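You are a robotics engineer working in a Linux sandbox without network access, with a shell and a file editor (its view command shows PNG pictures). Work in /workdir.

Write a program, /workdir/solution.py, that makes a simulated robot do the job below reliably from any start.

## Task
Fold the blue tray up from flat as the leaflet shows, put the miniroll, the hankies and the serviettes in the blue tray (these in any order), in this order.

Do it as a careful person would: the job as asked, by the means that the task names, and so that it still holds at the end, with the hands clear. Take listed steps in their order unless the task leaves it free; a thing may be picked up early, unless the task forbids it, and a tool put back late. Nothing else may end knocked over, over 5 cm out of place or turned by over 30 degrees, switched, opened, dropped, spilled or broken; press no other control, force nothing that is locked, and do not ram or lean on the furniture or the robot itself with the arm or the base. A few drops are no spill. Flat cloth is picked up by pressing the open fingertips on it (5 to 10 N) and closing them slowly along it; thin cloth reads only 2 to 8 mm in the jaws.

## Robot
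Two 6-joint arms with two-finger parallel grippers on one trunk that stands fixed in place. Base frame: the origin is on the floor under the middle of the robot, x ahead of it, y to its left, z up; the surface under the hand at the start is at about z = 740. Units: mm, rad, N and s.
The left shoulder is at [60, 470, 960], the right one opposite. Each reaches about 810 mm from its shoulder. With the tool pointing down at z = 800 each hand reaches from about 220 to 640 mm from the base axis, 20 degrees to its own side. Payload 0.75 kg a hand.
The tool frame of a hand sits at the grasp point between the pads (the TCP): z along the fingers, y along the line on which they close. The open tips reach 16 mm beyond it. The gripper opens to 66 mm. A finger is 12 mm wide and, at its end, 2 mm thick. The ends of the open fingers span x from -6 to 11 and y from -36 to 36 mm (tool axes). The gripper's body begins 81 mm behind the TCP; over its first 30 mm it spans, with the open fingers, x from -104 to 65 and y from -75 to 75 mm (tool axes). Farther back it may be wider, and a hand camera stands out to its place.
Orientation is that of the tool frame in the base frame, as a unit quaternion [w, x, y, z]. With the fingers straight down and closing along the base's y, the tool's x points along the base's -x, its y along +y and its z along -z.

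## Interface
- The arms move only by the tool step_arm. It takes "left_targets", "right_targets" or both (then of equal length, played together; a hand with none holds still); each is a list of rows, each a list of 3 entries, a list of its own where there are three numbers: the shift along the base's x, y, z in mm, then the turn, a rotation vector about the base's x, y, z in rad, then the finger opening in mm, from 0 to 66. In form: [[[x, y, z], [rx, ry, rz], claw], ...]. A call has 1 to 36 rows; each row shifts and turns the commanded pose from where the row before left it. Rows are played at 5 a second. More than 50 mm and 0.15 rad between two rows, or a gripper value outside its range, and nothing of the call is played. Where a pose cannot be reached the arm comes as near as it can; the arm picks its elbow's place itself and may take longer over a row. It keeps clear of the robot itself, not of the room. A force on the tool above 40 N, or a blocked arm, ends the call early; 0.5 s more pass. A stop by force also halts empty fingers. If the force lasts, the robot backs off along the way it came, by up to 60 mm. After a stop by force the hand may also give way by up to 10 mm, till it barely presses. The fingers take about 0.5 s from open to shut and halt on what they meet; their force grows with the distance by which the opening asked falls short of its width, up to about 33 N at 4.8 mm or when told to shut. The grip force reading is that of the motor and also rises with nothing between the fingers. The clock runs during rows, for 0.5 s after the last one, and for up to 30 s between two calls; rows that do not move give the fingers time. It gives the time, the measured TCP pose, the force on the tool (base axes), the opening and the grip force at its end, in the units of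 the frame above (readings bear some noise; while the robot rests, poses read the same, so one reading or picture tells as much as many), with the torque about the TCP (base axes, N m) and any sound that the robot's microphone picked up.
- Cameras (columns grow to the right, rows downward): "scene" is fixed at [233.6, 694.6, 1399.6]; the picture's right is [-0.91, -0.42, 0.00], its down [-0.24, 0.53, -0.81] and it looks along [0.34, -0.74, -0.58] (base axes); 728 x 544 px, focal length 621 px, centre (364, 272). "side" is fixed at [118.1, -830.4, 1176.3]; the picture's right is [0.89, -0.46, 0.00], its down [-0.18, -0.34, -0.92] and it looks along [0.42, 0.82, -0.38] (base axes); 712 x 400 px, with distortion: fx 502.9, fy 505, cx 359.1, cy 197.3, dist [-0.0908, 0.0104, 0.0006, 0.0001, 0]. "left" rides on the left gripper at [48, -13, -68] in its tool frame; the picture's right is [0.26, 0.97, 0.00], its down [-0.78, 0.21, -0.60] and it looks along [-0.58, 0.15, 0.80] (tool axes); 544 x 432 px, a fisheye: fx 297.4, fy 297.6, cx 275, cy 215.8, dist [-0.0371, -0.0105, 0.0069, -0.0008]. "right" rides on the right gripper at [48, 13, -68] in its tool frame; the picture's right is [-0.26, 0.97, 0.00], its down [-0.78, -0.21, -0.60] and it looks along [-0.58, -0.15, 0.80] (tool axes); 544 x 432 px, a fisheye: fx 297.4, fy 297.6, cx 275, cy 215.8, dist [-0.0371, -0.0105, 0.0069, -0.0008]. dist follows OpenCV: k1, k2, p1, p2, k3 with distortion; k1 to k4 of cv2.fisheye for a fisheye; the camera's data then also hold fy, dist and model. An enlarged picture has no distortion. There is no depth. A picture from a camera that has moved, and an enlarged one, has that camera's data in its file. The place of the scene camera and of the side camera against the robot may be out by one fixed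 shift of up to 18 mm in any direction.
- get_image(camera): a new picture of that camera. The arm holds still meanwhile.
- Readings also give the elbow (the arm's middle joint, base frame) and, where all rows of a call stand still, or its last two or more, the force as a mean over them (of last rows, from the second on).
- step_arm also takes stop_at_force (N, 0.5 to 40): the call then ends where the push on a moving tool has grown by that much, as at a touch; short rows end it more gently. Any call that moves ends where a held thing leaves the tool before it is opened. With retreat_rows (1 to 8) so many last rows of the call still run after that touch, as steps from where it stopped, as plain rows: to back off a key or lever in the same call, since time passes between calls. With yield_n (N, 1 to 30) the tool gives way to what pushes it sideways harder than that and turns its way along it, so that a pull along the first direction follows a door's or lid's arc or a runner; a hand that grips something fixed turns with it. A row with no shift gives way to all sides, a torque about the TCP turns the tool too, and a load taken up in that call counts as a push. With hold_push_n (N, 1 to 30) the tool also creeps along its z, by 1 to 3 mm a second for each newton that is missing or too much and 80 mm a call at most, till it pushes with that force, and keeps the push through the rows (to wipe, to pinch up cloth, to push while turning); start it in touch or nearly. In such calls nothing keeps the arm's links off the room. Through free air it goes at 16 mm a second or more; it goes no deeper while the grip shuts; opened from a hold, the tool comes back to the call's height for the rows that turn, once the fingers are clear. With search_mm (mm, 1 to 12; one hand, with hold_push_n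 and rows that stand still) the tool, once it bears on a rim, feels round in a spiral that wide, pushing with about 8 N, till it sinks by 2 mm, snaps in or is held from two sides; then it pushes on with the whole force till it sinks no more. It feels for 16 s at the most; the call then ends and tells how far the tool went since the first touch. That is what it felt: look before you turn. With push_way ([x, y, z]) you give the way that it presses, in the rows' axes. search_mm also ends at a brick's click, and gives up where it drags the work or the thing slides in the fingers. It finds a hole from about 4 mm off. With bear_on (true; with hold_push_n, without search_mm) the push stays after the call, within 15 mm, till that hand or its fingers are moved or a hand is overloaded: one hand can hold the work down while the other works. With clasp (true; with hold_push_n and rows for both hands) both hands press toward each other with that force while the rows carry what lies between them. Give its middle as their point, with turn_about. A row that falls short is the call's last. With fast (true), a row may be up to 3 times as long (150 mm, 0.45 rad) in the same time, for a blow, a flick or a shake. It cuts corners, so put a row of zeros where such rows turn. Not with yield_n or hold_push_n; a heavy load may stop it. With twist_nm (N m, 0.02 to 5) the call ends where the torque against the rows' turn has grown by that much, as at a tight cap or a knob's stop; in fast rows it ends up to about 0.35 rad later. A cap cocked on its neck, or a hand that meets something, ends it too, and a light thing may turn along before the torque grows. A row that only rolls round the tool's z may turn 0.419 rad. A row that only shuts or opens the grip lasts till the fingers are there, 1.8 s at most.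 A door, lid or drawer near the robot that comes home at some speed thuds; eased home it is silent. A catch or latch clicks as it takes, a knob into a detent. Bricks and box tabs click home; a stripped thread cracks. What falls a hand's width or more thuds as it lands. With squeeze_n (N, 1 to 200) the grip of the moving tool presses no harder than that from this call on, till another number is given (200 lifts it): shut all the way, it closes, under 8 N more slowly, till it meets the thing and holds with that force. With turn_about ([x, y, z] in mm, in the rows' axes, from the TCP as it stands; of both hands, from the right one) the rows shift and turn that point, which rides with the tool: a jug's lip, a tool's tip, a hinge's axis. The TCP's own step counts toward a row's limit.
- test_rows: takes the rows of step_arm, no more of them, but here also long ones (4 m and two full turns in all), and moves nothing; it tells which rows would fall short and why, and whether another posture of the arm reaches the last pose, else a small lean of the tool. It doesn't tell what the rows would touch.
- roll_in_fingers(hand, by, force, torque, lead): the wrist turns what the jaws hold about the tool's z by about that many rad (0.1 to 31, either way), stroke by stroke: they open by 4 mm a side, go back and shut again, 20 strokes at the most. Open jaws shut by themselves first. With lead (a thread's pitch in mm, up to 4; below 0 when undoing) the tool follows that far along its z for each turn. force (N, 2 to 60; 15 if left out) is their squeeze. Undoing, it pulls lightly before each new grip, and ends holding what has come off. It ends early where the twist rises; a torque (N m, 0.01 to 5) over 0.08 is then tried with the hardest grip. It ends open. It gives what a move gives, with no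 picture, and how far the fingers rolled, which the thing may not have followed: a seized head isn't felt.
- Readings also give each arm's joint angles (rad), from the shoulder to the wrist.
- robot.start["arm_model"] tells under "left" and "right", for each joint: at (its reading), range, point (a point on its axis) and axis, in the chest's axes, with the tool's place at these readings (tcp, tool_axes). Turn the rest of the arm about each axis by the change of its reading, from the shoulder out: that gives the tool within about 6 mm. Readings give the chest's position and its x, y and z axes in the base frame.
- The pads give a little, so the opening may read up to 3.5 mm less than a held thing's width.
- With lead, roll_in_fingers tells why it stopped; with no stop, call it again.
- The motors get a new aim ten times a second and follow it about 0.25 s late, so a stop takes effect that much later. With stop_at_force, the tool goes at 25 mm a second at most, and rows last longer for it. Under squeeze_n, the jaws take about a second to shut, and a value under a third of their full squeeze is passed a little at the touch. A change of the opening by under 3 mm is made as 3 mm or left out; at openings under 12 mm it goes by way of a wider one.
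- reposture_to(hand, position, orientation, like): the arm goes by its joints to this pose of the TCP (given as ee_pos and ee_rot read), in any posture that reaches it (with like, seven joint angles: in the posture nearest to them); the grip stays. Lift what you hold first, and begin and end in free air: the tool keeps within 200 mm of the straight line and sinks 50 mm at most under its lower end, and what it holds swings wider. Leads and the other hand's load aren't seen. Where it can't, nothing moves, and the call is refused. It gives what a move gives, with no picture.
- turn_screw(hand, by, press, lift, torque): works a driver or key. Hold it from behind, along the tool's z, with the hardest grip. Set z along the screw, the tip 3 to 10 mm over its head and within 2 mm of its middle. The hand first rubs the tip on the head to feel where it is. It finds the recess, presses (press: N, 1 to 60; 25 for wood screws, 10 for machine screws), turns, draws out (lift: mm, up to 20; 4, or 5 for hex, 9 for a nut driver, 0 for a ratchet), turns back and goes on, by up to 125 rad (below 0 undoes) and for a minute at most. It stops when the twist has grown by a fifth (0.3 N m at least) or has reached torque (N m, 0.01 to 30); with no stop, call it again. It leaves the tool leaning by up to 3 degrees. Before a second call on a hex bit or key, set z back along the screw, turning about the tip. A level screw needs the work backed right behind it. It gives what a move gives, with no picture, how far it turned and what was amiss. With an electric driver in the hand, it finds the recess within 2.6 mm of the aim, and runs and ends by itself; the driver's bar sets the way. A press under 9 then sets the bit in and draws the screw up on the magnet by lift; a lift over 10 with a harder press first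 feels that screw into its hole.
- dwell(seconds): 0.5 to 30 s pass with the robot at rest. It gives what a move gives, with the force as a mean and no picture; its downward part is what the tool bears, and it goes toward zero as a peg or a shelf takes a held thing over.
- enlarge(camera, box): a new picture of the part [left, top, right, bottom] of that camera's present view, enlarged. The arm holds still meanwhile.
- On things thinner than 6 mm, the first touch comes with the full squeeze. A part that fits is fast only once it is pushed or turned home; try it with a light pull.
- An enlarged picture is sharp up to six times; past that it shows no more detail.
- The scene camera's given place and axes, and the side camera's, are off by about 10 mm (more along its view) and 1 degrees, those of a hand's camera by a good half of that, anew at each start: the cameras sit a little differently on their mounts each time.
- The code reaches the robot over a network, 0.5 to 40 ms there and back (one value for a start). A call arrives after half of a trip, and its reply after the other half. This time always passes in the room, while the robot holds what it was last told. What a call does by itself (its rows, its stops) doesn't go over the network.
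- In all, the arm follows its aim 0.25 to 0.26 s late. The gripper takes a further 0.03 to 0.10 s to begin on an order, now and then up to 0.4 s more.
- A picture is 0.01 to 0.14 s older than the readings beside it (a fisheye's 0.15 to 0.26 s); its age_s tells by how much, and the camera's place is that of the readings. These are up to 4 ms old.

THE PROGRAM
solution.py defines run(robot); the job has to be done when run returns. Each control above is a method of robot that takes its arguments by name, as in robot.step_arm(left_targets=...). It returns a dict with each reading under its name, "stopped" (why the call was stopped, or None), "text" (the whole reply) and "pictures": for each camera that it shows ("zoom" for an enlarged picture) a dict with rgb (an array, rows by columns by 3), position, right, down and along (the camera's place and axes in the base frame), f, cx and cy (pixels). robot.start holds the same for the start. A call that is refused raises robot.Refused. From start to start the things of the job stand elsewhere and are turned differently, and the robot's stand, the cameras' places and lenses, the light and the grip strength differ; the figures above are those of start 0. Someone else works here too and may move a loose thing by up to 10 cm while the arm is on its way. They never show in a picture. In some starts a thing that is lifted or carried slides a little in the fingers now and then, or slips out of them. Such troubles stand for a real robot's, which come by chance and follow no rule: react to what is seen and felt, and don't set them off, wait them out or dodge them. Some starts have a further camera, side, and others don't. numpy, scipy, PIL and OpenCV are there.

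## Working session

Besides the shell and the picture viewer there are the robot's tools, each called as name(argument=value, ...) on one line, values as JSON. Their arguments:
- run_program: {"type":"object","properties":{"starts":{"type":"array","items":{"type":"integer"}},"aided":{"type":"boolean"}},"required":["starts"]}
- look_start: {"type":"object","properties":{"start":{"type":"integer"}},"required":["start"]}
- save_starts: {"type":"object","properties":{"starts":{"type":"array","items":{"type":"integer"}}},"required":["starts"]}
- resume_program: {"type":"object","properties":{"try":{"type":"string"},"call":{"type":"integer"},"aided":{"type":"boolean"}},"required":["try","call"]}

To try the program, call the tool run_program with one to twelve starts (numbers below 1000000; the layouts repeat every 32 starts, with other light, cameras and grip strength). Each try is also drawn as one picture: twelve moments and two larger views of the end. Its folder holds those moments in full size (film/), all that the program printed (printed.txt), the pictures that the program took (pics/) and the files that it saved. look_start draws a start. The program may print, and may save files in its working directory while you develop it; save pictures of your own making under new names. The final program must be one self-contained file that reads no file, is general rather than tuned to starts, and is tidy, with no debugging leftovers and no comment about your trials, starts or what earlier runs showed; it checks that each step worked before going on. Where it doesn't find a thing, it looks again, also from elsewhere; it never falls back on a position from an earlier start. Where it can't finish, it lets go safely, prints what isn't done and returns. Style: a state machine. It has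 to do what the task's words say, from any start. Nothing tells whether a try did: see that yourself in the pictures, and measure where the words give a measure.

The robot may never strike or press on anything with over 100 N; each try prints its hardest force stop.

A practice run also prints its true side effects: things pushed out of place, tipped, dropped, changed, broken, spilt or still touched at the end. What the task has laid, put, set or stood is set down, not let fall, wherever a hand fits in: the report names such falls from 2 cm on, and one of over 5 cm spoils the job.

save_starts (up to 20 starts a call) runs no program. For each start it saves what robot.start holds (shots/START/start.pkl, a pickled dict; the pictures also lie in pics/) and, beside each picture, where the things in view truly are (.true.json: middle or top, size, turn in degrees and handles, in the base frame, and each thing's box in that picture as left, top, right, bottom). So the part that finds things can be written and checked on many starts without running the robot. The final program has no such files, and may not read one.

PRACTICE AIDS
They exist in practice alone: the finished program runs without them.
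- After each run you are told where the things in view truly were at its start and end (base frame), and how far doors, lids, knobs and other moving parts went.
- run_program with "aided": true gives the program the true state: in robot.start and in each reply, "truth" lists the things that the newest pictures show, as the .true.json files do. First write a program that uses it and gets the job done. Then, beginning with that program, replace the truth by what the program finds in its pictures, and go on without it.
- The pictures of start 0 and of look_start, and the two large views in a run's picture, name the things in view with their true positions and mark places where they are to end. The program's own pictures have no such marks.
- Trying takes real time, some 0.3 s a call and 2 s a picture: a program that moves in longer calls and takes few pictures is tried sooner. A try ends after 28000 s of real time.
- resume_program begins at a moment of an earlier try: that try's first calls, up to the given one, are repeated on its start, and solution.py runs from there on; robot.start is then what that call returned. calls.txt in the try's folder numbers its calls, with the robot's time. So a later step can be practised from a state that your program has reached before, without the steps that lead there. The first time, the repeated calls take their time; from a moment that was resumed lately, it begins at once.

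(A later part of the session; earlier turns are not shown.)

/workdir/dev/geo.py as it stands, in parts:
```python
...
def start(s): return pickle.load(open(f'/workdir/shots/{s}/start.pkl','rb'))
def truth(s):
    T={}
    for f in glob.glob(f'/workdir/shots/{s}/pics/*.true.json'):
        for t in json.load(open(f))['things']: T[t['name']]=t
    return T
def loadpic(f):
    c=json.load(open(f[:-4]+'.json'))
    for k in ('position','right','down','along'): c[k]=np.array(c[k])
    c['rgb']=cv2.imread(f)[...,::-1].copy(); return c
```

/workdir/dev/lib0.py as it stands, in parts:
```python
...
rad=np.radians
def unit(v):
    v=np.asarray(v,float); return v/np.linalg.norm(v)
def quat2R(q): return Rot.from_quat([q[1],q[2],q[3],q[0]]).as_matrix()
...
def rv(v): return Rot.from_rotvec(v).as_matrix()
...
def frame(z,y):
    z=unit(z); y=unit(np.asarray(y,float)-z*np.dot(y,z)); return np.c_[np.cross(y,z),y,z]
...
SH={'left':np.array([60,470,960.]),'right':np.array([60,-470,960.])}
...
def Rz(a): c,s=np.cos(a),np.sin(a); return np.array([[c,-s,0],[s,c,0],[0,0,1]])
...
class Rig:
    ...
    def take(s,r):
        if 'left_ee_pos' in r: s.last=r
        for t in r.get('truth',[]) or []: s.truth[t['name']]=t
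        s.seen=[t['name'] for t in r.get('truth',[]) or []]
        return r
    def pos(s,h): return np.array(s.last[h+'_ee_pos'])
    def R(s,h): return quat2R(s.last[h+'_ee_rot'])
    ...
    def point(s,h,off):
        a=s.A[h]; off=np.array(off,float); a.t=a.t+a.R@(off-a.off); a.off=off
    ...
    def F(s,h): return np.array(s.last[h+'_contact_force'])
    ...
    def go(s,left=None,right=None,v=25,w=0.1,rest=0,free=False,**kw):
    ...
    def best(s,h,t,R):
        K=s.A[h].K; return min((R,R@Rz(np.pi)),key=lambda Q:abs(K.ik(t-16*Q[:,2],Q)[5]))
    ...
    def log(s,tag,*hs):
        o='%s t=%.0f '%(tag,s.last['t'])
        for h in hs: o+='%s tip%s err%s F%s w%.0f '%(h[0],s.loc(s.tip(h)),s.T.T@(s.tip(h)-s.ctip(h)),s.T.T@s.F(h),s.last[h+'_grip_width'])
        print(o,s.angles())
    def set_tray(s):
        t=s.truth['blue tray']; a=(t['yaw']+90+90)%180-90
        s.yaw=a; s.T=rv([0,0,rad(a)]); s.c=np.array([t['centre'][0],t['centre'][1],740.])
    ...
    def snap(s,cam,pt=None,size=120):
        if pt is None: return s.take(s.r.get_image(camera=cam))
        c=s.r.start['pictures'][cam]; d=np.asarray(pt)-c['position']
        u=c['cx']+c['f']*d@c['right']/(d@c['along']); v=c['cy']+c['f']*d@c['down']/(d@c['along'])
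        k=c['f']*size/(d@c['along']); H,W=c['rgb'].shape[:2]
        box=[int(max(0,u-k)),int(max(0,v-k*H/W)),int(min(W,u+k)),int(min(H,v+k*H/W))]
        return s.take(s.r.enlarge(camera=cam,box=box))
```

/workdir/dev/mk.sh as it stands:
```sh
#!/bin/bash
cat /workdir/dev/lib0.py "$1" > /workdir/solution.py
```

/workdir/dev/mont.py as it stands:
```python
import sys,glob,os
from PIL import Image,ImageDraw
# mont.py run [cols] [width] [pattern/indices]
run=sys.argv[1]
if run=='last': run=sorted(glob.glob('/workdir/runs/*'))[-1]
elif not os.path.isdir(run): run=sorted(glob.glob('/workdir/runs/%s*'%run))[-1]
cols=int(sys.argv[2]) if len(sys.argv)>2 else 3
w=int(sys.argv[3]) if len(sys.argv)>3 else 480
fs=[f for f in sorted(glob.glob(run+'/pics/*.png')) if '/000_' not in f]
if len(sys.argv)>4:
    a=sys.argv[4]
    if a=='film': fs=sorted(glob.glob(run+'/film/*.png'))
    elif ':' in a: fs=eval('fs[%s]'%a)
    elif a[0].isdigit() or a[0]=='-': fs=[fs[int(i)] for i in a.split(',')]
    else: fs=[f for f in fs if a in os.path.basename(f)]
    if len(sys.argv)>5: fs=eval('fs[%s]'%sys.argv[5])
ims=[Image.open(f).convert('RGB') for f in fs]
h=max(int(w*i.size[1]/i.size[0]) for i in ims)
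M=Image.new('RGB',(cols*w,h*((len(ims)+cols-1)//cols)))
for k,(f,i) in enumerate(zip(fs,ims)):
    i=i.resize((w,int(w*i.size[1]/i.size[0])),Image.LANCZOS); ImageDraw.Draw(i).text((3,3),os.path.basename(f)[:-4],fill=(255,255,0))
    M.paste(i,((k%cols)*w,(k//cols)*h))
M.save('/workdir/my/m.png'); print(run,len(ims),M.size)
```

run_program(starts=[0], aided=true)

```text
start 0: the program ran to its end; ended at 72 s after 36 calls; force stops 0; side effects: smp tray is still touched; picture: runs/015_start0/film.png
truly, at the start (base frame, mm): blue tray middle [428.0, -38.0, 741.0], turned -92.0 degrees; miniroll middle [532.0, 359.0, 789.0], turned -37.0 degrees; blue tray inside top [432.0, -38.0, 743.0], turned -92.0 degrees; hankies middle [681.0, -271.0, 753.0], turned 89.0 degrees; serviettes middle [589.0, -413.0, 758.0], turned 93.0 degrees; blue tray left front ear middle [338.0, 101.0, 741.0], turned to 0.0 degrees (shut 90.0, open 0.0); blue tray right wall top middle [421.0, -212.0, 741.0], turned to 0.0 degrees (shut 90.0, open 0.0); blue tray right front ear middle [326.0, -168.0, 741.0], turned to 0.0 degrees (shut 90.0, open 0.0); blue tray right outer wall middle [422.0, -177.0, 741.0], turned to 0.0 degrees (shut 90.0, open 0.0); blue tray left wall top middle [436.0, 137.0, 741.0], turned to 0.0 degrees (shut 90.0, open 0.0); blue tray right inner wall middle [419.0, -247.0, 741.0], turned to 0.0 degrees (shut 90.0, open 0.0); blue tray left outer wall middle [434.0, 102.0, 741.0], turned to 0.0 degrees (shut 90.0, open 0.0); blue tray left inner wall middle [437.0, 171.0, 741.0], turned to 0.0 degrees (shut 90.0, open 0.0); blue tray front wall middle [330.0, -33.0, 741.0], turned to 0.0 degrees (shut 90.0, open 0.0); blue tray right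 back ear middle [519.0, -176.0, 741.0], turned to 0.0 degrees (shut 90.0, open 0.0); blue tray left back ear middle [531.0, 93.0, 741.0], turned to 0.0 degrees (shut 90.0, open 0.0)
truly, at the end (base frame, mm): blue tray middle [453.0, -36.0, 741.0], turned -91.0 degrees; miniroll middle [532.0, 359.0, 789.0], turned -37.0 degrees; blue tray inside top [457.0, -36.0, 743.0], turned -91.0 degrees; hankies middle [681.0, -271.0, 753.0], turned 89.0 degrees; serviettes middle [589.0, -413.0, 758.0], turned 93.0 degrees; blue tray front wall middle [355.0, -34.0, 742.0], turned to 0.8 degrees (shut 90.0, open 0.0); blue tray back wall middle [551.0, -37.0, 742.0], turned to 0.3 degrees (shut 90.0, open 0.0); blue tray right outer wall middle [451.0, -176.0, 742.0], turned to 0.1 degrees (shut 90.0, open 0.0); blue tray left front ear middle [359.0, 101.0, 742.0], turned to 0.1 degrees (shut 90.0, open 0.0); blue tray right front ear middle [354.0, -169.0, 742.0], turned to 0.1 degrees (shut 90.0, open 0.0); blue tray right back ear middle [548.0, -172.0, 742.0], turned to 0.1 degrees (shut 90.0, open 0.0); blue tray left outer wall middle [455.0, 104.0, 742.0], turned to 0.5 degrees (shut 90.0, open 0.0); blue tray right wall top middle [450.0, -210.0, 742.0], turned to -0.0 degrees (shut 90.0, open 0.0); blue tray left back ear middle [552.0, 98.0, 742.0], turned to 0.0 degrees (shut 90.0, open 0.0); blue tray left wall top middle [456.0, 139.0, 742.0], turned to -0.0 degrees (shut 90.0, open 0.0); blue tray right inner wall middle [450.0, -245.0, 742.0], turned to 0.0 degrees (shut 90.0, open 0.0)
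truly, parts that move: blue tray left front ear turns from 90 (shut) to 0 (open) degrees: 0 at the start, 0 to 0.1 on the way, 0.1 at the end; blue tray right wall top turns from 90 (shut) to 0 (open) degrees: 0 at the start, 0 to 0 on the way, -0 at the end; blue tray right front ear turns from 90 (shut) to 0 (open) degrees: 0 at the start, 0 to 0.1 on the way, 0.1 at the end; blue tray right outer wall turns from 90 (shut) to 0 (open) degrees: 0 at the start, 0 to 0.1 on the way, 0.1 at the end; blue tray left wall top turns from 90 (shut) to 0 (open) degrees: 0 at the start, 0 to 0 on the way, -0 at the end; blue tray right inner wall turns from 90 (shut) to 0 (open) degrees: 0 at the start, 0 to 0 on the way, 0 at the end; blue tray left outer wall turns from 90 (shut) to 0 (open) degrees: 0 at the start, 0 to 0.7 on the way, 0.5 at the end; blue tray left inner wall turns from 90 (shut) to 0 (open) degrees: 0 at the start, 0 to 0 on the way, 0 at the end
hold t=9 r tip[14.8 -5.1  7.9] err[4.8 4.9 4.9] F[-6.7 -7.4 15.4] w0   | [431.0, -34.0, 741.0] -93.0 t0
N4 8/0 edge t=16 l tip[-130.4    0.4   -0.4] err[-1.9  0.4  1.6] F[-7.1 11.6  2.1] w57   | [432.0, -33.0, 741.0] -93.0 t0
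  shut t=21 l tip[-139.9   -3.7   -2.4] err[-11.4  -3.7  -0.4] F[-10.4  13.2   3. ] w20   | [441.0, -34.0, 741.0] -92.0 t0
  z4 t=23 l tip[-140.6   -3.9    0.4] err[-12.1  -3.9  -3.6] F[ 1.  -8.9 -5.6] w16  fw=3.0 | [442.0, -34.0, 741.0] -92.0 t0
  z9 t=24 l tip[-124.7    1.8    8.9] err[ 3.8  1.8 -0.1] F[ 3.1 -5.1 -3.4] w0   | [443.0, -35.0, 741.0] -92.0 t0
  z14 t=25 l tip[-124.7    0.6   12.2] err[ 3.8  0.6 -1.8] F[ 4.5 -6.4 -5.3] w0   | [443.0, -35.0, 741.0] -92.0 t0
N4 8/20 edge t=31 l tip[-135.2   -3.2    3.3] err[-6.7 -3.2  5.3] F[-8.7 12.3 11. ] w56   | [443.0, -34.0, 741.0] -92.0 t0
  shut t=36 l tip[-137.7   -4.7    2.1] err[-9.2 -4.7  4.1] F[-6.2  5.4 10.5] w41   | [444.0, -35.0, 741.0] -92.0 t0
  z4 t=38 l tip[-142.1   -4.7    2. ] err[-13.6  -4.7  -2. ] F[-3.7  0.4 -4.8] w31   | [445.0, -35.0, 741.0] -92.0 t0
  z9 t=39 l tip[-144.2   -5.2    2.4] err[-15.7  -5.2  -6.6] F[ 0.4 -7.6 -6.9] w24  fw=2.2 | [446.0, -35.0, 741.0] -91.0 t0
  z14 t=40 l tip[-147.4   -4.1    7.4] err[-18.9  -4.1  -6.6] F[  0.6 -10.9  -7.5] w16  fw=7.1 | [447.0, -35.0, 741.0] -92.0 t0
N6 8/20 edge t=46 l tip[-133.9   -4.2    3. ] err[-5.4 -4.2  5. ] F[-9.4 13.  12.8] w56   | [447.0, -35.0, 741.0] -92.0 t0
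  shut t=51 l tip[-143.8   -8.3    1. ] err[-15.3  -8.3   3. ] F[-9.4  9.7 12. ] w26   | [449.0, -36.0, 741.0] -91.0 t0
  z4 t=52 l tip[-145.9   -8.6    0.7] err[-17.4  -8.6  -3.3] F[-2.3 -5.1 -5.4] w20   | [450.0, -36.0, 741.0] -91.0 t0
  z9 t=54 l tip[-150.2   -8.6    2. ] err[-21.7  -8.6  -7. ] F[-1.1 -7.7 -5.3] w9   | [451.0, -36.0, 741.0] -91.0 t0
  z14 t=55 l tip[-127.9    1.3    7.8] err[ 0.6  1.3 -6.2] F[ 2.5 -5.1 -6. ] w1   | [452.0, -36.0, 741.0] -91.0 t0
N3 8/20 edge t=60 l tip[-136.7   -4.1    3.3] err[-8.2 -4.1  5.3] F[-8.9 13.2 10.9] w57   | [452.0, -36.0, 741.0] -91.0 t0
  shut t=66 l tip[-136.6   -5.2    2.6] err[-8.1 -5.2  4.6] F[-6.1  8.  11.7] w51   | [452.0, -36.0, 741.0] -91.0 t0
  z4 t=68 l tip[-141.9   -5.2    2.3] err[-13.4  -5.2  -1.7] F[ 2.  -7.3 -4.4] w34   | [453.0, -36.0, 741.0] -91.0 t0
  z9 t=69 l tip[-143.3   -5.1    2.7] err[-14.8  -5.1  -6.3] F[ 1.6 -8.8 -6.8] w30   | [453.0, -36.0, 741.0] -91.0 t0
  z14 t=71 l tip[-129.     2.5   10.5] err[-0.5  2.5 -3.5] F[ 4.2 -4.1 -4.8] w16   | [453.0, -36.0, 741.0] -91.0 t0
```

```bash
cd /workdir; cat > dev/e6.py <<'E'
def trial(g,h,E,az,N,r0,tside,top=14,press=10,gap=4,wait=4):
    P=g.P; Z=np.array([0,0,1.]); D=g.T@np.array([np.cos(rad(az)),np.sin(rad(az)),0]); E=P(E[0],E[1],0)
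    side=np.cross(Z,D); side*=np.sign(side@(E-SH[h]))
    R0=g.best(h,E,frame(-Z+side*np.tan(rad(tside)),D)); sg=np.sign(R0[:,1]@D)
    RR=lambda a: rv(np.cross(Z,D)*rad(a))@R0
    g.point(h,[0,sg*33,16])
    B=E+D*(66-gap)+Z*(2.8+6*np.sin(rad(tside))); up=66*np.sin(rad(-r0))-2.8
    g.go(**{h:[(B+Z*40,RR(r0),66,[0,0,0]),(B+Z*20,)]},free=True)
    g.go(**{h:[(B+Z*10,)]},free=True,v=8)
    g.go(**{h:[(B+Z*max(up,0),),(None,None,None,-Z*press/2)]},v=4,rest=1); g.log('N%d r%d/%d down'%(N,r0,tside),h)
    print('   torque',g.last[h+'_ft_torque'])
    if wait: g.go(**{h:[(None,None,0)]},squeeze_n=N); g.log('  shut',h)
    for a in (3,8,top):
        g.go(**{h:[(B,RR(a),0)]},w=.03,squeeze_n=N); g.log('  roll%d (%.1f)'%(a,np.degrees(np.arcsin(-sg*g.R(h)[2,1]))),h)
    g.go(**{h:[(None,None,66),(B+Z*40,None,None,[0,0,0])]})
def run(robot):
    g=Rig(robot); g.set_tray(); P=g.P; L=g.L; V=lambda *a:g.T@np.array(a,float)
    g.go(left=[(P(-100,20,120),)],right=[(P(0,-300,250),)],free=True)
    for N,r0,tside,wait in ((5,-3,0,1),(5,-6,0,1),(5,0,0,1),(5,-8,0,0),(5,-3,20,1)):
        g.set_tray()
        trial(g,'left',(-130.5,30),0,N,r0,tside,wait=wait)
    g.set_tray()
    trial(g,'left',(-130.5,30),0,5,-4,0,top=50)
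    g.log('end')
E
dev/mk.sh dev/e6.py
```

```text
(no output)
```

run_program(starts=[0], aided=true)

```text
start 0: the program ran to its end; ended at 102 s after 48 calls; force stops 0; side effects: none; picture: runs/016_start0/film.png
truly, at the start (base frame, mm): blue tray middle [428.0, -38.0, 741.0], turned -92.0 degrees; miniroll middle [532.0, 359.0, 789.0], turned -37.0 degrees; blue tray inside top [432.0, -38.0, 743.0], turned -92.0 degrees; hankies middle [681.0, -271.0, 753.0], turned 89.0 degrees; serviettes middle [589.0, -413.0, 758.0], turned 93.0 degrees; blue tray left front ear middle [338.0, 101.0, 741.0], turned to 0.0 degrees (shut 90.0, open 0.0); blue tray right wall top middle [421.0, -212.0, 741.0], turned to 0.0 degrees (shut 90.0, open 0.0); blue tray right front ear middle [326.0, -168.0, 741.0], turned to 0.0 degrees (shut 90.0, open 0.0); blue tray right outer wall middle [422.0, -177.0, 741.0], turned to 0.0 degrees (shut 90.0, open 0.0); blue tray left wall top middle [436.0, 137.0, 741.0], turned to 0.0 degrees (shut 90.0, open 0.0); blue tray right inner wall middle [419.0, -247.0, 741.0], turned to 0.0 degrees (shut 90.0, open 0.0); blue tray left outer wall middle [434.0, 102.0, 741.0], turned to 0.0 degrees (shut 90.0, open 0.0); blue tray left inner wall middle [437.0, 171.0, 741.0], turned to 0.0 degrees (shut 90.0, open 0.0); blue tray front wall middle [330.0, -33.0, 741.0], turned to 0.0 degrees (shut 90.0, open 0.0); blue tray right back ear middle [519.0, -176.0, 741.0], turned to 0.0 degrees (shut 90.0, open 0.0); blue tray left back ear middle [531.0, 93.0, 741.0], turned to 0.0 degrees (shut 90.0, open 0.0)
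truly, at the end (base frame, mm): blue tray middle [436.0, -46.0, 741.0], turned -88.0 degrees; miniroll middle [532.0, 359.0, 789.0], turned -37.0 degrees; blue tray inside top [440.0, -46.0, 743.0], turned -88.0 degrees; hankies middle [681.0, -271.0, 753.0], turned 89.0 degrees; serviettes middle [589.0, -413.0, 758.0], turned 93.0 degrees; blue tray left front ear middle [334.0, 85.0, 742.0], turned to 0.5 degrees (shut 90.0, open 0.0); blue tray front wall middle [338.0, -50.0, 741.0], turned to -0.0 degrees (shut 90.0, open 0.0); blue tray left outer wall middle [431.0, 94.0, 742.0], turned to 0.1 degrees (shut 90.0, open 0.0); blue tray left wall top middle [429.0, 129.0, 742.0], turned to 0.0 degrees (shut 90.0, open 0.0); blue tray left inner wall middle [428.0, 163.0, 742.0], turned to 0.0 degrees (shut 90.0, open 0.0); blue tray left back ear middle [527.0, 92.0, 742.0], turned to 0.1 degrees (shut 90.0, open 0.0); blue tray right front ear middle [345.0, -185.0, 742.0], turned to 0.6 degrees (shut 90.0, open 0.0); blue tray back wall middle [534.0, -42.0, 741.0], turned to -0.0 degrees (shut 90.0, open 0.0); blue tray right outer wall middle [442.0, -186.0, 742.0], turned to 0.1 degrees (shut 90.0, open 0.0); blue tray right inner wall middle [444.0, -255.0, 742.0], turned to -0.0 degrees (shut 90.0, open 0.0); blue tray right wall top middle [443.0, -221.0, 742.0], turned to 0.0 degrees (shut 90.0, open 0.0)
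truly, parts that move: blue tray left front ear turns from 90 (shut) to 0 (open) degrees: 0 at the start, 0 to 0.5 on the way, 0.5 at the end; blue tray right wall top turns from 90 (shut) to 0 (open) degrees: 0 at the start, 0 to 0 on the way, 0 at the end; blue tray right front ear turns from 90 (shut) to 0 (open) degrees: 0 at the start, 0 to 0.8 on the way, 0.6 at the end; blue tray right outer wall turns from 90 (shut) to 0 (open) degrees: 0 at the start, 0 to 0.2 on the way, 0.1 at the end; blue tray left wall top turns from 90 (shut) to 0 (open) degrees: 0 at the start, 0 to 0 on the way, 0 at the end; blue tray right inner wall turns from 90 (shut) to 0 (open) degrees: 0 at the start, 0 to 0 on the way, -0 at the end; blue tray left outer wall turns from 90 (shut) to 0 (open) degrees: 0 at the start, 0 to 0.1 on the way, 0.1 at the end; blue tray left inner wall turns from 90 (shut) to 0 (open) degrees: 0 at the start, 0 to 0 on the way, 0 at the end
 [421.0, -38.0, 741.0] -91.0 t0
N5 r0/0 down t=41 l tip[-68.6  30.8   2. ] err[-0.1  0.8 -0.8] F[-4.   7.  14.3] w66   | [441.0, -47.0, 742.0] -91.0 t0
   torque [-0.09, -0.63, 0.0]
  shut t=46 l tip[-63.2  32.1   1.7] err[ 5.3  2.1 -1.1] F[ 0.7  1.  12.7] w46   | [439.0, -45.0, 742.0] -91.0 t0
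  roll3 (3.2) t=48 l tip[-60.   33.1   1.1] err[ 8.5  3.1 -1.7] F[-3.   6.2  9.5] w32   | [435.0, -45.0, 742.0] -91.0 t0
  roll8 (8.1) t=49 l tip[-63.1  35.6  -1.7] err[ 5.4  5.6 -4.5] F[-3.5  8.4  6.7] w15   | [426.0, -42.0, 742.0] -91.0 t0
  roll14 (14.2) t=51 l tip[-65.3  36.8  -6.4] err[ 3.2  6.8 -9.2] F[-8.2 11.6  5.4] w0   | [420.0, -41.0, 742.0] -90.0 t0
N5 r-8/0 down t=57 l tip[-69.   30.8   7.3] err[-0.5  0.8 -1.9] F[-3.6  7.8 11.7] w66   | [442.0, -48.0, 742.0] -89.0 t0
   torque [-0.17, 0.18, -0.09]
  roll3 (3.6) t=59 l tip[-66.3  30.2   1.3] err[ 2.2  0.2 -1.5] F[-5.9  8.3  7. ] w38   | [442.0, -49.0, 741.0] -89.0 t0
  roll8 (8.2) t=60 l tip[-63.   31.2  -1.2] err[ 5.5  1.2 -4. ] F[-5.2  8.7  5.6] w21   | [438.0, -48.0, 742.0] -89.0 t0
  roll14 (14.4) t=62 l tip[-67.2  34.   -5.8] err[ 1.3  4.  -8.6] F[-8.4 14.2  3.6] w1   | [433.0, -47.0, 741.0] -89.0 t0
N5 r-3/20 down t=68 l tip[-69.8  31.1   5.3] err[-1.3  1.1 -0.2] F[-4.6  9.1 17.8] w66   | [452.0, -54.0, 741.0] -89.0 t0
   torque [0.03, 0.21, -0.21]
  shut t=74 l tip[-69.8  30.7   5.2] err[-1.3  0.7 -0.4] F[-5.6  8.5 16.5] w61   | [450.0, -55.0, 742.0] -89.0 t0
  roll3 (3.4) t=75 l tip[-69.4  31.1   5.2] err[-0.9  1.1  0.4] F[-6.9  8.6 13.6] w61  fw=5.7 | [450.0, -55.0, 741.0] -89.0 t0
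  roll8 (8.2) t=77 l tip[-64.1  32.    3.6] err[ 4.4  2.  -1.3] F[ 0.2 -1.4  7.4] w42   | [446.0, -53.0, 742.0] -89.0 t0
  roll14 (13.9) t=79 l tip[-61.1  34.5  -0.2] err[ 7.4  4.5 -5. ] F[-4.7  5.   7.6] w21   | [441.0, -51.0, 742.0] -88.0 t0
N5 r-4/0 down t=86 l tip[-68.2  31.3   2.6] err[ 0.3  1.3 -2. ] F[-2.3  6.9 15.2] w66   | [452.0, -56.0, 742.0] -89.0 t0
   torque [-0.01, 0.39, -0.1]
  shut t=91 l tip[-71.3  30.9   2.1] err[-2.8  0.9 -2.5] F[ 1.7 -3.3 17.3] w59   | [450.0, -56.0, 742.0] -88.0 t0
  roll3 (3.4) t=92 l tip[-70.   29.9   2.4] err[-1.5 -0.1 -0.4] F[-7.2 10.8 13.2] w58  fw=6.4 | [452.0, -57.0, 741.0] -88.0 t0
  roll8 (8.4) t=94 l tip[-66.1  30.3   0.4] err[ 2.4  0.3 -2.4] F[-0.7  3.1  8.2] w45   | [450.0, -57.0, 742.0] -88.0 t0
  roll50 (43.2) t=100 l tip[-114.    91.7   -5.4] err[-45.5  61.7  -8.2] F[ 3.5 -4.  -1.4] w0   | [432.0, -43.0, 741.0] -88.0 t0
end t=102   | [436.0, -46.0, 741.0] -88.0 t0
```

```bash
cd /workdir; head -14 runs/016_start0/printed.txt
```

```text
N5 r-3/0 down t=9 l tip[-67.9  32.5   2. ] err[ 0.6  2.5 -1.5] F[ 2.2 -2.5 13.3] w66   | [429.0, -38.0, 741.0] -92.0 t0
   torque [0.06, -0.16, -0.01]
  shut t=15 l tip[-67.1  32.6   2.1] err[ 1.4  2.6 -1.4] F[ 1.7 -1.7 13. ] w61   | [428.0, -38.0, 742.0] -92.0 t0
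  roll3 (3.2) t=16 l tip[-66.7  32.8   1.6] err[ 1.8  2.8 -1.2] F[-4.2  9.4 11.1] w61  fw=5.6 | [428.0, -38.0, 741.0] -92.0 t0
  roll8 (8.2) t=18 l tip[-63.8  33.4   0.5] err[ 4.7  3.4 -2.3] F[-1.   4.4  9.4] w46   | [425.0, -38.0, 742.0] -92.0 t0
  roll14 (14.1) t=19 l tip[-64.4  34.7  -2.5] err[ 4.1  4.7 -5.3] F[-5.3  7.9  7.2] w29   | [418.0, -36.0, 742.0] -92.0 t0
N5 r-6/0 down t=25 l tip[-70.9  32.3   5.2] err[-2.4  2.3 -1.7] F[ 1.  -0.8 15.3] w66   | [427.0, -40.0, 741.0] -92.0 t0
   torque [0.28, 0.55, -0.12]
  shut t=31 l tip[-83.   31.1   2.9] err[-14.5   1.1  -4. ] F[-7.7 11.3 19.5] w40   | [425.0, -40.0, 741.0] -91.0 t0
  roll3 (3.6) t=33 l tip[-71.1  28.7   0.6] err[-2.6 -1.3 -2.2] F[-5.2  6.4  9.4] w23   | [428.0, -42.0, 742.0] -91.0 t0
  roll8 (8.7) t=34 l tip[-68.   32.6  -3. ] err[ 0.5  2.6 -5.8] F[-3.6  5.4  4.5] w0   | [422.0, -39.0, 741.0] -91.0 t0
  roll14 (14.5) t=35 l tip[-69.9  34.3  -6.4] err[-1.4  4.3 -9.2] F[-7.5 10.6  3. ] w0   | [421.0, -38.0, 741.0] -91.0 t0
N5 r0/0 down t=41 l tip[-68.6  30.8   2. ] err[-0.1  0.8 -0.8] F[-4.   7.  14.3] w66   | [441.0, -47.0, 742.0] -91.0 t0
   torque [-0.09, -0.63, 0.0]
```

```bash
cd /workdir; cat > dev/e6.py <<'E'
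import cv2
def project(c,P):
    d=np.asarray(P,float)-c['position']
    x,y,z=d@c['right'],d@c['down'],d@c['along']
    f=c['f']; fy=c.get('fy',f); m=c.get('model')
    if m=='fisheye':
        r=np.hypot(x,y); th=np.arctan2(r,z); k=c['dist']; t2=th*th
        s=th*(1+t2*(k[0]+t2*(k[1]+t2*(k[2]+t2*k[3]))))/np.maximum(r,1e-9)
        a,b=x*s,y*s
    else: a,b=x/z,y/z
    return np.stack([c['cx']+f*a,c['cy']+fy*b],-1)
def close(g,h,off,k=50):
    c=g.r.start['pictures'][h]; r=g.r.start
    u,v=project(c,np.array(r[h+'_ee_pos'])+quat2R(r[h+'_ee_rot'])@np.array(off,float))
    g.take(g.r.enlarge(camera=h,box=[int(u-k),int(v-k),int(u+k),int(min(431,v+k))]))
def trial(g,h,E,az,N,r0,tside,angles,press=10,gap=3,pics=False,w=.03):
    P=g.P; Z=np.array([0,0,1.]); D=g.T@np.array([np.cos(rad(az)),np.sin(rad(az)),0]); E=P(E[0],E[1],0)
    side=np.cross(Z,D); side*=np.sign(side@(E-SH[h]))
    R0=g.best(h,E,frame(-Z+side*np.tan(rad(tside)),D)); sg=np.sign(R0[:,1]@D)
    RR=lambda a: rv(np.cross(Z,D)*rad(a))@R0
    g.point(h,[0,sg*33,16])
    B=E+D*(66-gap)+Z*(2.8+6*np.sin(rad(tside))); up=66*np.sin(rad(-r0))-2.8
    g.go(**{h:[(B+Z*40,RR(r0),66,[0,0,0]),(B+Z*20,)]},free=True)
    g.go(**{h:[(B+Z*10,)]},free=True,v=8)
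    g.go(**{h:[(B+Z*max(up,0),),(None,None,None,-Z*press/2)]},v=4,rest=1)
    g.go(**{h:[(None,None,0)]},squeeze_n=N); g.log('N%d r%d/%d shut'%(N,r0,tside),h)
    if pics: close(g,h,[0,-sg*30,12])
    o=''
    for a in angles:
        g.go(**{h:[(B,RR(a),0)]},w=w,squeeze_n=N)
        o+=' | %.1f fw%.1f w%.1f Fz%.0f f%.0f'%(np.degrees(np.arcsin(-sg*g.R(h)[2,1])),g.truth['blue tray front wall']['now'],g.last[h+'_grip_width'],g.F(h)[2],g.last[h+'_finger_force'])
        if pics: close(g,h,[0,-sg*30,12])
        if g.last[h+'_grip_width']<35: break
    print(o)
    g.go(**{h:[(None,None,66),(B+Z*40,None,None,[0,0,0])]}); g.log('off')
def run(robot):
    g=Rig(robot); g.set_tray(); P=g.P; L=g.L; V=lambda *a:g.T@np.array(a,float)
    g.go(left=[(P(-100,20,120),)],right=[(P(0,-300,250),)],free=True)
    g.set_tray(); trial(g,'left',(-130.5,30),0,5,-3,0,(0,2,4,6,8),pics=True,press=18)
    g.set_tray(); trial(g,'left',(-130.5,30),0,9,-3,0,(0,2,4,6,8,10),press=18)
    g.set_tray(); trial(g,'left',(-130.5,30),0,5,-3,0,(10,),press=18,w=.14)
    g.set_tray(); trial(g,'left',(-130.5,30),0,13,-3,0,(0,2,4,6,8,10,14,20,30),press=20)
E
dev/mk.sh dev/e6.py
```

```text
(no output)
```

run_program(starts=[0], aided=true)

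```text
start 0: the program ran to its end; ended at 74 s after 47 calls; force stops 2, the hardest at 53 N; side effects: none; picture: runs/017_start0/film.png
truly, at the start (base frame, mm): blue tray middle [428.0, -38.0, 741.0], turned -92.0 degrees; miniroll middle [532.0, 359.0, 789.0], turned -37.0 degrees; blue tray inside top [432.0, -38.0, 743.0], turned -92.0 degrees; hankies middle [681.0, -271.0, 753.0], turned 89.0 degrees; serviettes middle [589.0, -413.0, 758.0], turned 93.0 degrees; blue tray left front ear middle [338.0, 101.0, 741.0], turned to 0.0 degrees (shut 90.0, open 0.0); blue tray right wall top middle [421.0, -212.0, 741.0], turned to 0.0 degrees (shut 90.0, open 0.0); blue tray right front ear middle [326.0, -168.0, 741.0], turned to 0.0 degrees (shut 90.0, open 0.0); blue tray right outer wall middle [422.0, -177.0, 741.0], turned to 0.0 degrees (shut 90.0, open 0.0); blue tray left wall top middle [436.0, 137.0, 741.0], turned to 0.0 degrees (shut 90.0, open 0.0); blue tray right inner wall middle [419.0, -247.0, 741.0], turned to 0.0 degrees (shut 90.0, open 0.0); blue tray left outer wall middle [434.0, 102.0, 741.0], turned to 0.0 degrees (shut 90.0, open 0.0); blue tray left inner wall middle [437.0, 171.0, 741.0], turned to 0.0 degrees (shut 90.0, open 0.0); blue tray front wall middle [330.0, -33.0, 741.0], turned to 0.0 degrees (shut 90.0, open 0.0); blue tray right back ear middle [519.0, -176.0, 741.0], turned to 0.0 degrees (shut 90.0, open 0.0); blue tray left back ear middle [531.0, 93.0, 741.0], turned to 0.0 degrees (shut 90.0, open 0.0)
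truly, at the end (base frame, mm): blue tray middle [429.0, -41.0, 741.0], turned -90.0 degrees; miniroll middle [532.0, 359.0, 789.0], turned -37.0 degrees; blue tray inside top [433.0, -41.0, 743.0], turned -90.0 degrees; hankies middle [681.0, -271.0, 753.0], turned 89.0 degrees; serviettes middle [589.0, -413.0, 758.0], turned 93.0 degrees; blue tray front wall middle [331.0, -41.0, 744.0], turned to 4.3 degrees (shut 90.0, open 0.0); blue tray left front ear middle [334.0, 94.0, 744.0], turned to 0.2 degrees (shut 90.0, open 0.0); blue tray left outer wall middle [430.0, 99.0, 742.0], turned to 0.0 degrees (shut 90.0, open 0.0); blue tray left wall top middle [430.0, 133.0, 742.0], turned to -0.0 degrees (shut 90.0, open 0.0); blue tray right front ear middle [332.0, -176.0, 744.0], turned to 0.4 degrees (shut 90.0, open 0.0); blue tray back wall middle [527.0, -42.0, 742.0], turned to 0.0 degrees (shut 90.0, open 0.0); blue tray left inner wall middle [431.0, 168.0, 742.0], turned to 0.0 degrees (shut 90.0, open 0.0); blue tray right outer wall middle [428.0, -181.0, 742.0], turned to 0.1 degrees (shut 90.0, open 0.0); blue tray left back ear middle [527.0, 93.0, 742.0], turned to 0.1 degrees (shut 90.0, open 0.0); blue tray right wall top middle [428.0, -216.0, 742.0], turned to -0.0 degrees (shut 90.0, open 0.0); blue tray right back ear middle [525.0, -177.0, 742.0], turned to 0.2 degrees (shut 90.0, open 0.0)
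truly, parts that move: blue tray left front ear turns from 90 (shut) to 0 (open) degrees: 0 at the start, 0 to 0.2 on the way, 0.2 at the end; blue tray right wall top turns from 90 (shut) to 0 (open) degrees: 0 at the start, 0 to 0 on the way, -0 at the end; blue tray right front ear turns from 90 (shut) to 0 (open) degrees: 0 at the start, 0 to 0.4 on the way, 0.4 at the end; blue tray right outer wall turns from 90 (shut) to 0 (open) degrees: 0 at the start, 0 to 0.2 on the way, 0.1 at the end; blue tray left wall top turns from 90 (shut) to 0 (open) degrees: 0 at the start, 0 to 0 on the way, -0 at the end; blue tray right inner wall turns from 90 (shut) to 0 (open) degrees: 0 at the start, 0 to 0 on the way, 0 at the end; blue tray left outer wall turns from 90 (shut) to 0 (open) degrees: 0 at the start, 0 to 0.2 on the way, 0 at the end; blue tray left inner wall turns from 90 (shut) to 0 (open) degrees: 0 at the start, 0 to 0 on the way, 0 at the end
N5 r-3/0 shut t=15 l tip[-67.2  32.4   2.1] err[ 0.3  2.4 -1.4] F[ 3.  -1.9 20.5] w62   | [428.0, -37.0, 742.0] -92.0 t0
 | 0.4 fw3.2 w62.0 Fz18 f6 | 2.3 fw5.0 w62.0 Fz20 f6 | 4.1 fw6.9 w62.0 Fz20 f5 | 6.3 fw9.0 w62.0 Fz20 f5 | 8.0 fw10.7 w61.7 Fz19 f5
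   !! left hand out of reach, approached as far as the arm can: row 1 (row 1: the arm can't take that pose from this posture; short by 0.0 mm and 0.052 rad)
off t=21   | [429.0, -38.0, 741.0] -92.0 t0
   !! stopped in row 3 (left hand): the force on the tool passed its limit at 40 N (the readings are from after the stop); the commanded pose is now the measured one
N9 r-3/0 shut t=31 l tip[-69.3  26.7   2.6] err[-1.8 -3.3 -0.8] F[-1.9  4.2 18.6] w61   | [427.0, -39.0, 742.0] -92.0 t0
 | -0.2 fw1.9 w60.5 Fz16 f7 | 1.7 fw3.7 w60.5 Fz17 f7 | 3.6 fw5.5 w60.5 Fz17 f7 | 5.5 fw0.1 w45.6 Fz14 f0 | 7.6 fw0.1 w32.2 Fz13 f1
   !! left hand out of reach, approached as far as the arm can: row 1 (row 1: the arm can't take that pose from this posture; short by 0.0 mm and 0.052 rad)
off t=38   | [429.0, -39.0, 741.0] -92.0 t0
   !! stopped in row 3 (left hand): the force on the tool passed its limit at 53 N (the readings are from after the stop); the commanded pose is now the measured one
N5 r-3/0 shut t=47 l tip[-73.2  30.9   2.6] err[-5.7  0.9 -0.9] F[-2.1  2.7 20.3] w57   | [426.0, -39.0, 742.0] -92.0 t0
 | 9.7 fw0.0 w35.3 Fz13 f0
off t=52   | [433.0, -43.0, 741.0] -91.0 t0
N13 r-3/0 shut t=62 l tip[-67.8  31.7   2. ] err[-0.3  1.7 -1.5] F[ 7.  -8.4 21.5] w61   | [433.0, -43.0, 742.0] -91.0 t0
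   !! stopped in row 5 (left hand): the held thing left the tool; the commanded pose is now the measured one
 | 0.3 fw3.1 w60.8 Fz16 f12 | 2.4 fw5.1 w60.8 Fz17 f12 | 4.3 fw7.1 w60.8 Fz20 f12 | 6.2 fw9.0 w60.8 Fz19 f12 | 8.4 fw11.0 w60.8 Fz20 f12 | 10.0 fw12.6 w60.8 Fz18 f12 | 13.7 fw16.2 w60.8 Fz20 f11 | 19.3 fw21.6 w60.5 Fz18 f12 | 24.3 fw4.1 w19.5 Fz0 f0
   !! left hand out of reach, approached as far as the arm can: row 3 (row 3: joint 2 at its end (1 is at the shoulder); short by 9.0 mm and 0.0 rad)
off t=74  fw=4.3 | [429.0, -41.0, 741.0] -90.0 t0
```

```bash
cd /workdir; python3 dev/mont.py last 3 420
```

```text
/workdir/runs/017_start0 6 (1260, 840)
```

View /workdir/my/m.png

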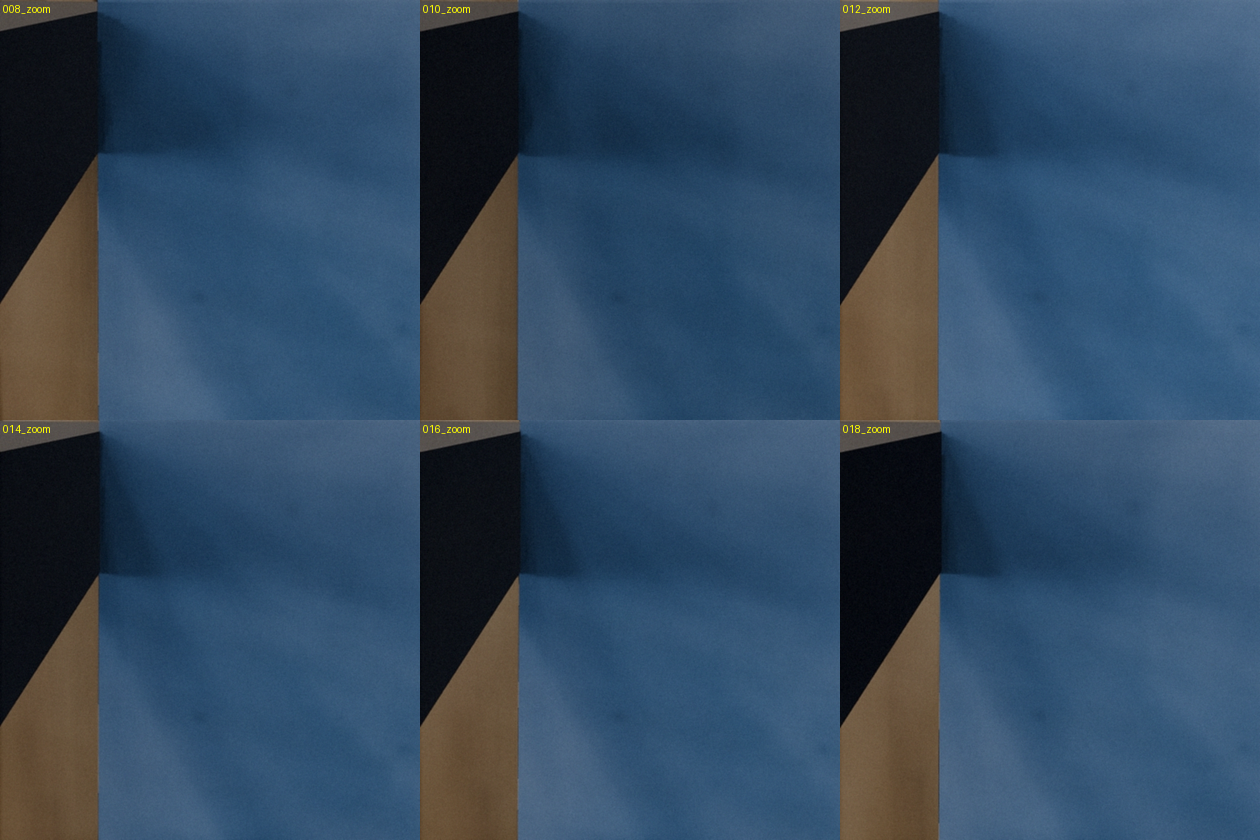

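```bash
cd /workdir; cat > dev/e7.py <<'E'
def run(robot):
    g=Rig(robot); c=robot.start['pictures']['side']
    t=np.array([400,-330,880.]); view=unit(t+[0,0,120]-c['position'])
    z=unit(np.array([0,0,-1.])+view*view[2]); 
    for grip in (0,66):
      for roll in (0,90):
        R=frame(z,view)@Rz(rad(roll)); R=g.best('right',t,R)
        g.go(right=[(t,R,grip)],free=True,w=.14,rest=3)
        g.snap('side',t-z*120,270)
        print(json.dumps([list(g.pos('right')),g.R('right').tolist()]))
E
dev/mk.sh dev/e7.py
```

```text
(no output)
```

run_program(starts=[0])

```text
start 0: the program ran to its end; ended at 13 s after 8 calls; force stops 0; side effects: none; picture: runs/018_start0/film.png
truly, at the start (base frame, mm): blue tray middle [428.0, -38.0, 741.0], turned -92.0 degrees; miniroll middle [532.0, 359.0, 789.0], turned -37.0 degrees; blue tray inside top [432.0, -38.0, 743.0], turned -92.0 degrees; hankies middle [681.0, -271.0, 753.0], turned 89.0 degrees; serviettes middle [589.0, -413.0, 758.0], turned 93.0 degrees; blue tray left front ear middle [338.0, 101.0, 741.0], turned to 0.0 degrees (shut 90.0, open 0.0); blue tray right wall top middle [421.0, -212.0, 741.0], turned to 0.0 degrees (shut 90.0, open 0.0); blue tray right front ear middle [326.0, -168.0, 741.0], turned to 0.0 degrees (shut 90.0, open 0.0); blue tray right outer wall middle [422.0, -177.0, 741.0], turned to 0.0 degrees (shut 90.0, open 0.0); blue tray left wall top middle [436.0, 137.0, 741.0], turned to 0.0 degrees (shut 90.0, open 0.0); blue tray right inner wall middle [419.0, -247.0, 741.0], turned to 0.0 degrees (shut 90.0, open 0.0); blue tray left outer wall middle [434.0, 102.0, 741.0], turned to 0.0 degrees (shut 90.0, open 0.0); blue tray left inner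 wall middle [437.0, 171.0, 741.0], turned to 0.0 degrees (shut 90.0, open 0.0); blue tray front wall middle [330.0, -33.0, 741.0], turned to 0.0 degrees (shut 90.0, open 0.0); blue tray right back ear middle [519.0, -176.0, 741.0], turned to 0.0 degrees (shut 90.0, open 0.0); blue tray left back ear middle [531.0, 93.0, 741.0], turned to 0.0 degrees (shut 90.0, open 0.0)
truly, at the end (base frame, mm): blue tray middle [428.0, -38.0, 741.0], turned -92.0 degrees; miniroll middle [532.0, 359.0, 789.0], turned -37.0 degrees; blue tray inside top [432.0, -38.0, 743.0], turned -92.0 degrees; hankies middle [681.0, -271.0, 753.0], turned 89.0 degrees; serviettes middle [589.0, -413.0, 758.0], turned 93.0 degrees; blue tray right inner wall middle [419.0, -247.0, 741.0], turned to 0.0 degrees (shut 90.0, open 0.0); blue tray right wall top middle [421.0, -212.0, 741.0], turned to 0.0 degrees (shut 90.0, open 0.0); blue tray right outer wall middle [422.0, -177.0, 741.0], turned to 0.0 degrees (shut 90.0, open 0.0); blue tray right front ear middle [326.0, -168.0, 741.0], turned to 0.0 degrees (shut 90.0, open 0.0); blue tray right back ear middle [519.0, -176.0, 741.0], turned to 0.0 degrees (shut 90.0, open 0.0); blue tray left front ear middle [338.0, 101.0, 741.0], turned to 0.0 degrees (shut 90.0, open 0.0); blue tray left wall top middle [436.0, 137.0, 741.0], turned to 0.0 degrees (shut 90.0, open 0.0); blue tray left outer wall middle [434.0, 102.0, 741.0], turned to 0.0 degrees (shut 90.0, open 0.0); blue tray left inner wall middle [437.0, 171.0, 741.0], turned to 0.0 degrees (shut 90.0, open 0.0); blue tray front wall middle [330.0, -33.0, 741.0], turned to 0.0 degrees (shut 90.0, open 0.0); blue tray back wall middle [526.0, -42.0, 741.0], turned to 0.0 degrees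 (shut 90.0, open 0.0)
truly, parts that move: blue tray left front ear turns from 90 (shut) to 0 (open) degrees: 0 at the start, 0 to 0 on the way, 0 at the end; blue tray right wall top turns from 90 (shut) to 0 (open) degrees: 0 at the start, 0 to 0 on the way, 0 at the end; blue tray right front ear turns from 90 (shut) to 0 (open) degrees: 0 at the start, 0 to 0 on the way, 0 at the end; blue tray right outer wall turns from 90 (shut) to 0 (open) degrees: 0 at the start, 0 to 0 on the way, 0 at the end; blue tray left wall top turns from 90 (shut) to 0 (open) degrees: 0 at the start, 0 to 0 on the way, 0 at the end; blue tray right inner wall turns from 90 (shut) to 0 (open) degrees: 0 at the start, 0 to 0 on the way, 0 at the end; blue tray left outer wall turns from 90 (shut) to 0 (open) degrees: 0 at the start, 0 to 0 on the way, 0 at the end; blue tray left inner wall turns from 90 (shut) to 0 (open) degrees: 0 at the start, 0 to 0 on the way, 0 at the end
[[399.7, -329.8, 894.3], [[-0.874155093032229, 0.46331189537047957, -0.14558489253363135], [0.4856468273880804, 0.833841460367091, -0.2624034641935374], [-0.00017992694965843214, -0.30008416582867353, -0.9539127114391557]]]
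[[399.4, -327.2, 890.9], [[-0.4700442862712557, -0.8658315922064158, -0.17144685147604238], [-0.8299627115594165, 0.4996731013385849, -0.24796912956983336], [0.30036688626525776, 0.025738021213423848, -0.9534764223090839]]]
[[402.5, -327.1, 889.6], [[-0.8706612509373569, 0.4720434833538409, -0.13828931968654984], [0.49173473872643597, 0.8283873254313342, -0.2682748325772737], [-0.01208026679508499, -0.3015781638114613, -0.9533649239752146]]]
[[400.1, -325.3, 894.3], [[-0.46201116535656866, -0.8710879717203016, -0.16658760040914286], [-0.8343411779070861, 0.4905951187094784, -0.2513786553131524], [0.3006999865887614, 0.022851149263082488, -0.9534449868990214]]]
```

```bash
cd /workdir; cat > dev/hull.py <<'E'
import sys; sys.path.insert(0,'dev')
from geo import *
run=sorted(glob.glob('runs/*'))[-1]
P=[json.loads(l) for l in open(run+'/printed.txt') if l.startswith('[[')]
F=sorted(glob.glob(run+'/pics/*zoom.png')); ims=[]
for (p,R),f in zip(P,F):
    c=loadpic(f); p=np.array(p); R=np.array(R); v=p-c['position']
    k=0 if abs(R[:,0]@v)<abs(R[:,1]@v) else 1
    s=.55
    A,Zz=np.meshgrid(np.arange(-160,160,s),np.arange(-250,40,s))
    W=p+A[...,None]*R[:,k]+Zz[...,None]*R[:,2]
    uv=project(c,W).astype(np.float32); im=cv2.remap(c['rgb'],uv[...,0],uv[...,1],cv2.INTER_CUBIC)
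    im=(255*(im/255.)**.6).astype(np.uint8)
    for a in range(-150,160,25):
        x=int((a+160)/s); cv2.line(im,(x,0),(x,999),(255,255,0) if a==0 else (0,200,200),1); cv2.putText(im,str(a),(x+1,10),0,.35,(255,0,0),1)
    for zz in range(-250,40,25):
        y=int((zz+250)/s); cv2.line(im,(0,y),(999,y),(255,255,0) if zz==0 else (0,200,200),1); cv2.putText(im,str(zz),(1,y-2),0,.35,(255,0,0),1)
    cv2.putText(im,'xy'[k],(300,520),0,1,(255,0,0),2); ims.append(im)
cv2.imwrite('my/m.png',np.vstack([np.hstack(ims[:2]),np.hstack(ims[2:])])[...,::-1])
E
python3 dev/hull.py
```

```text
(no output)
```

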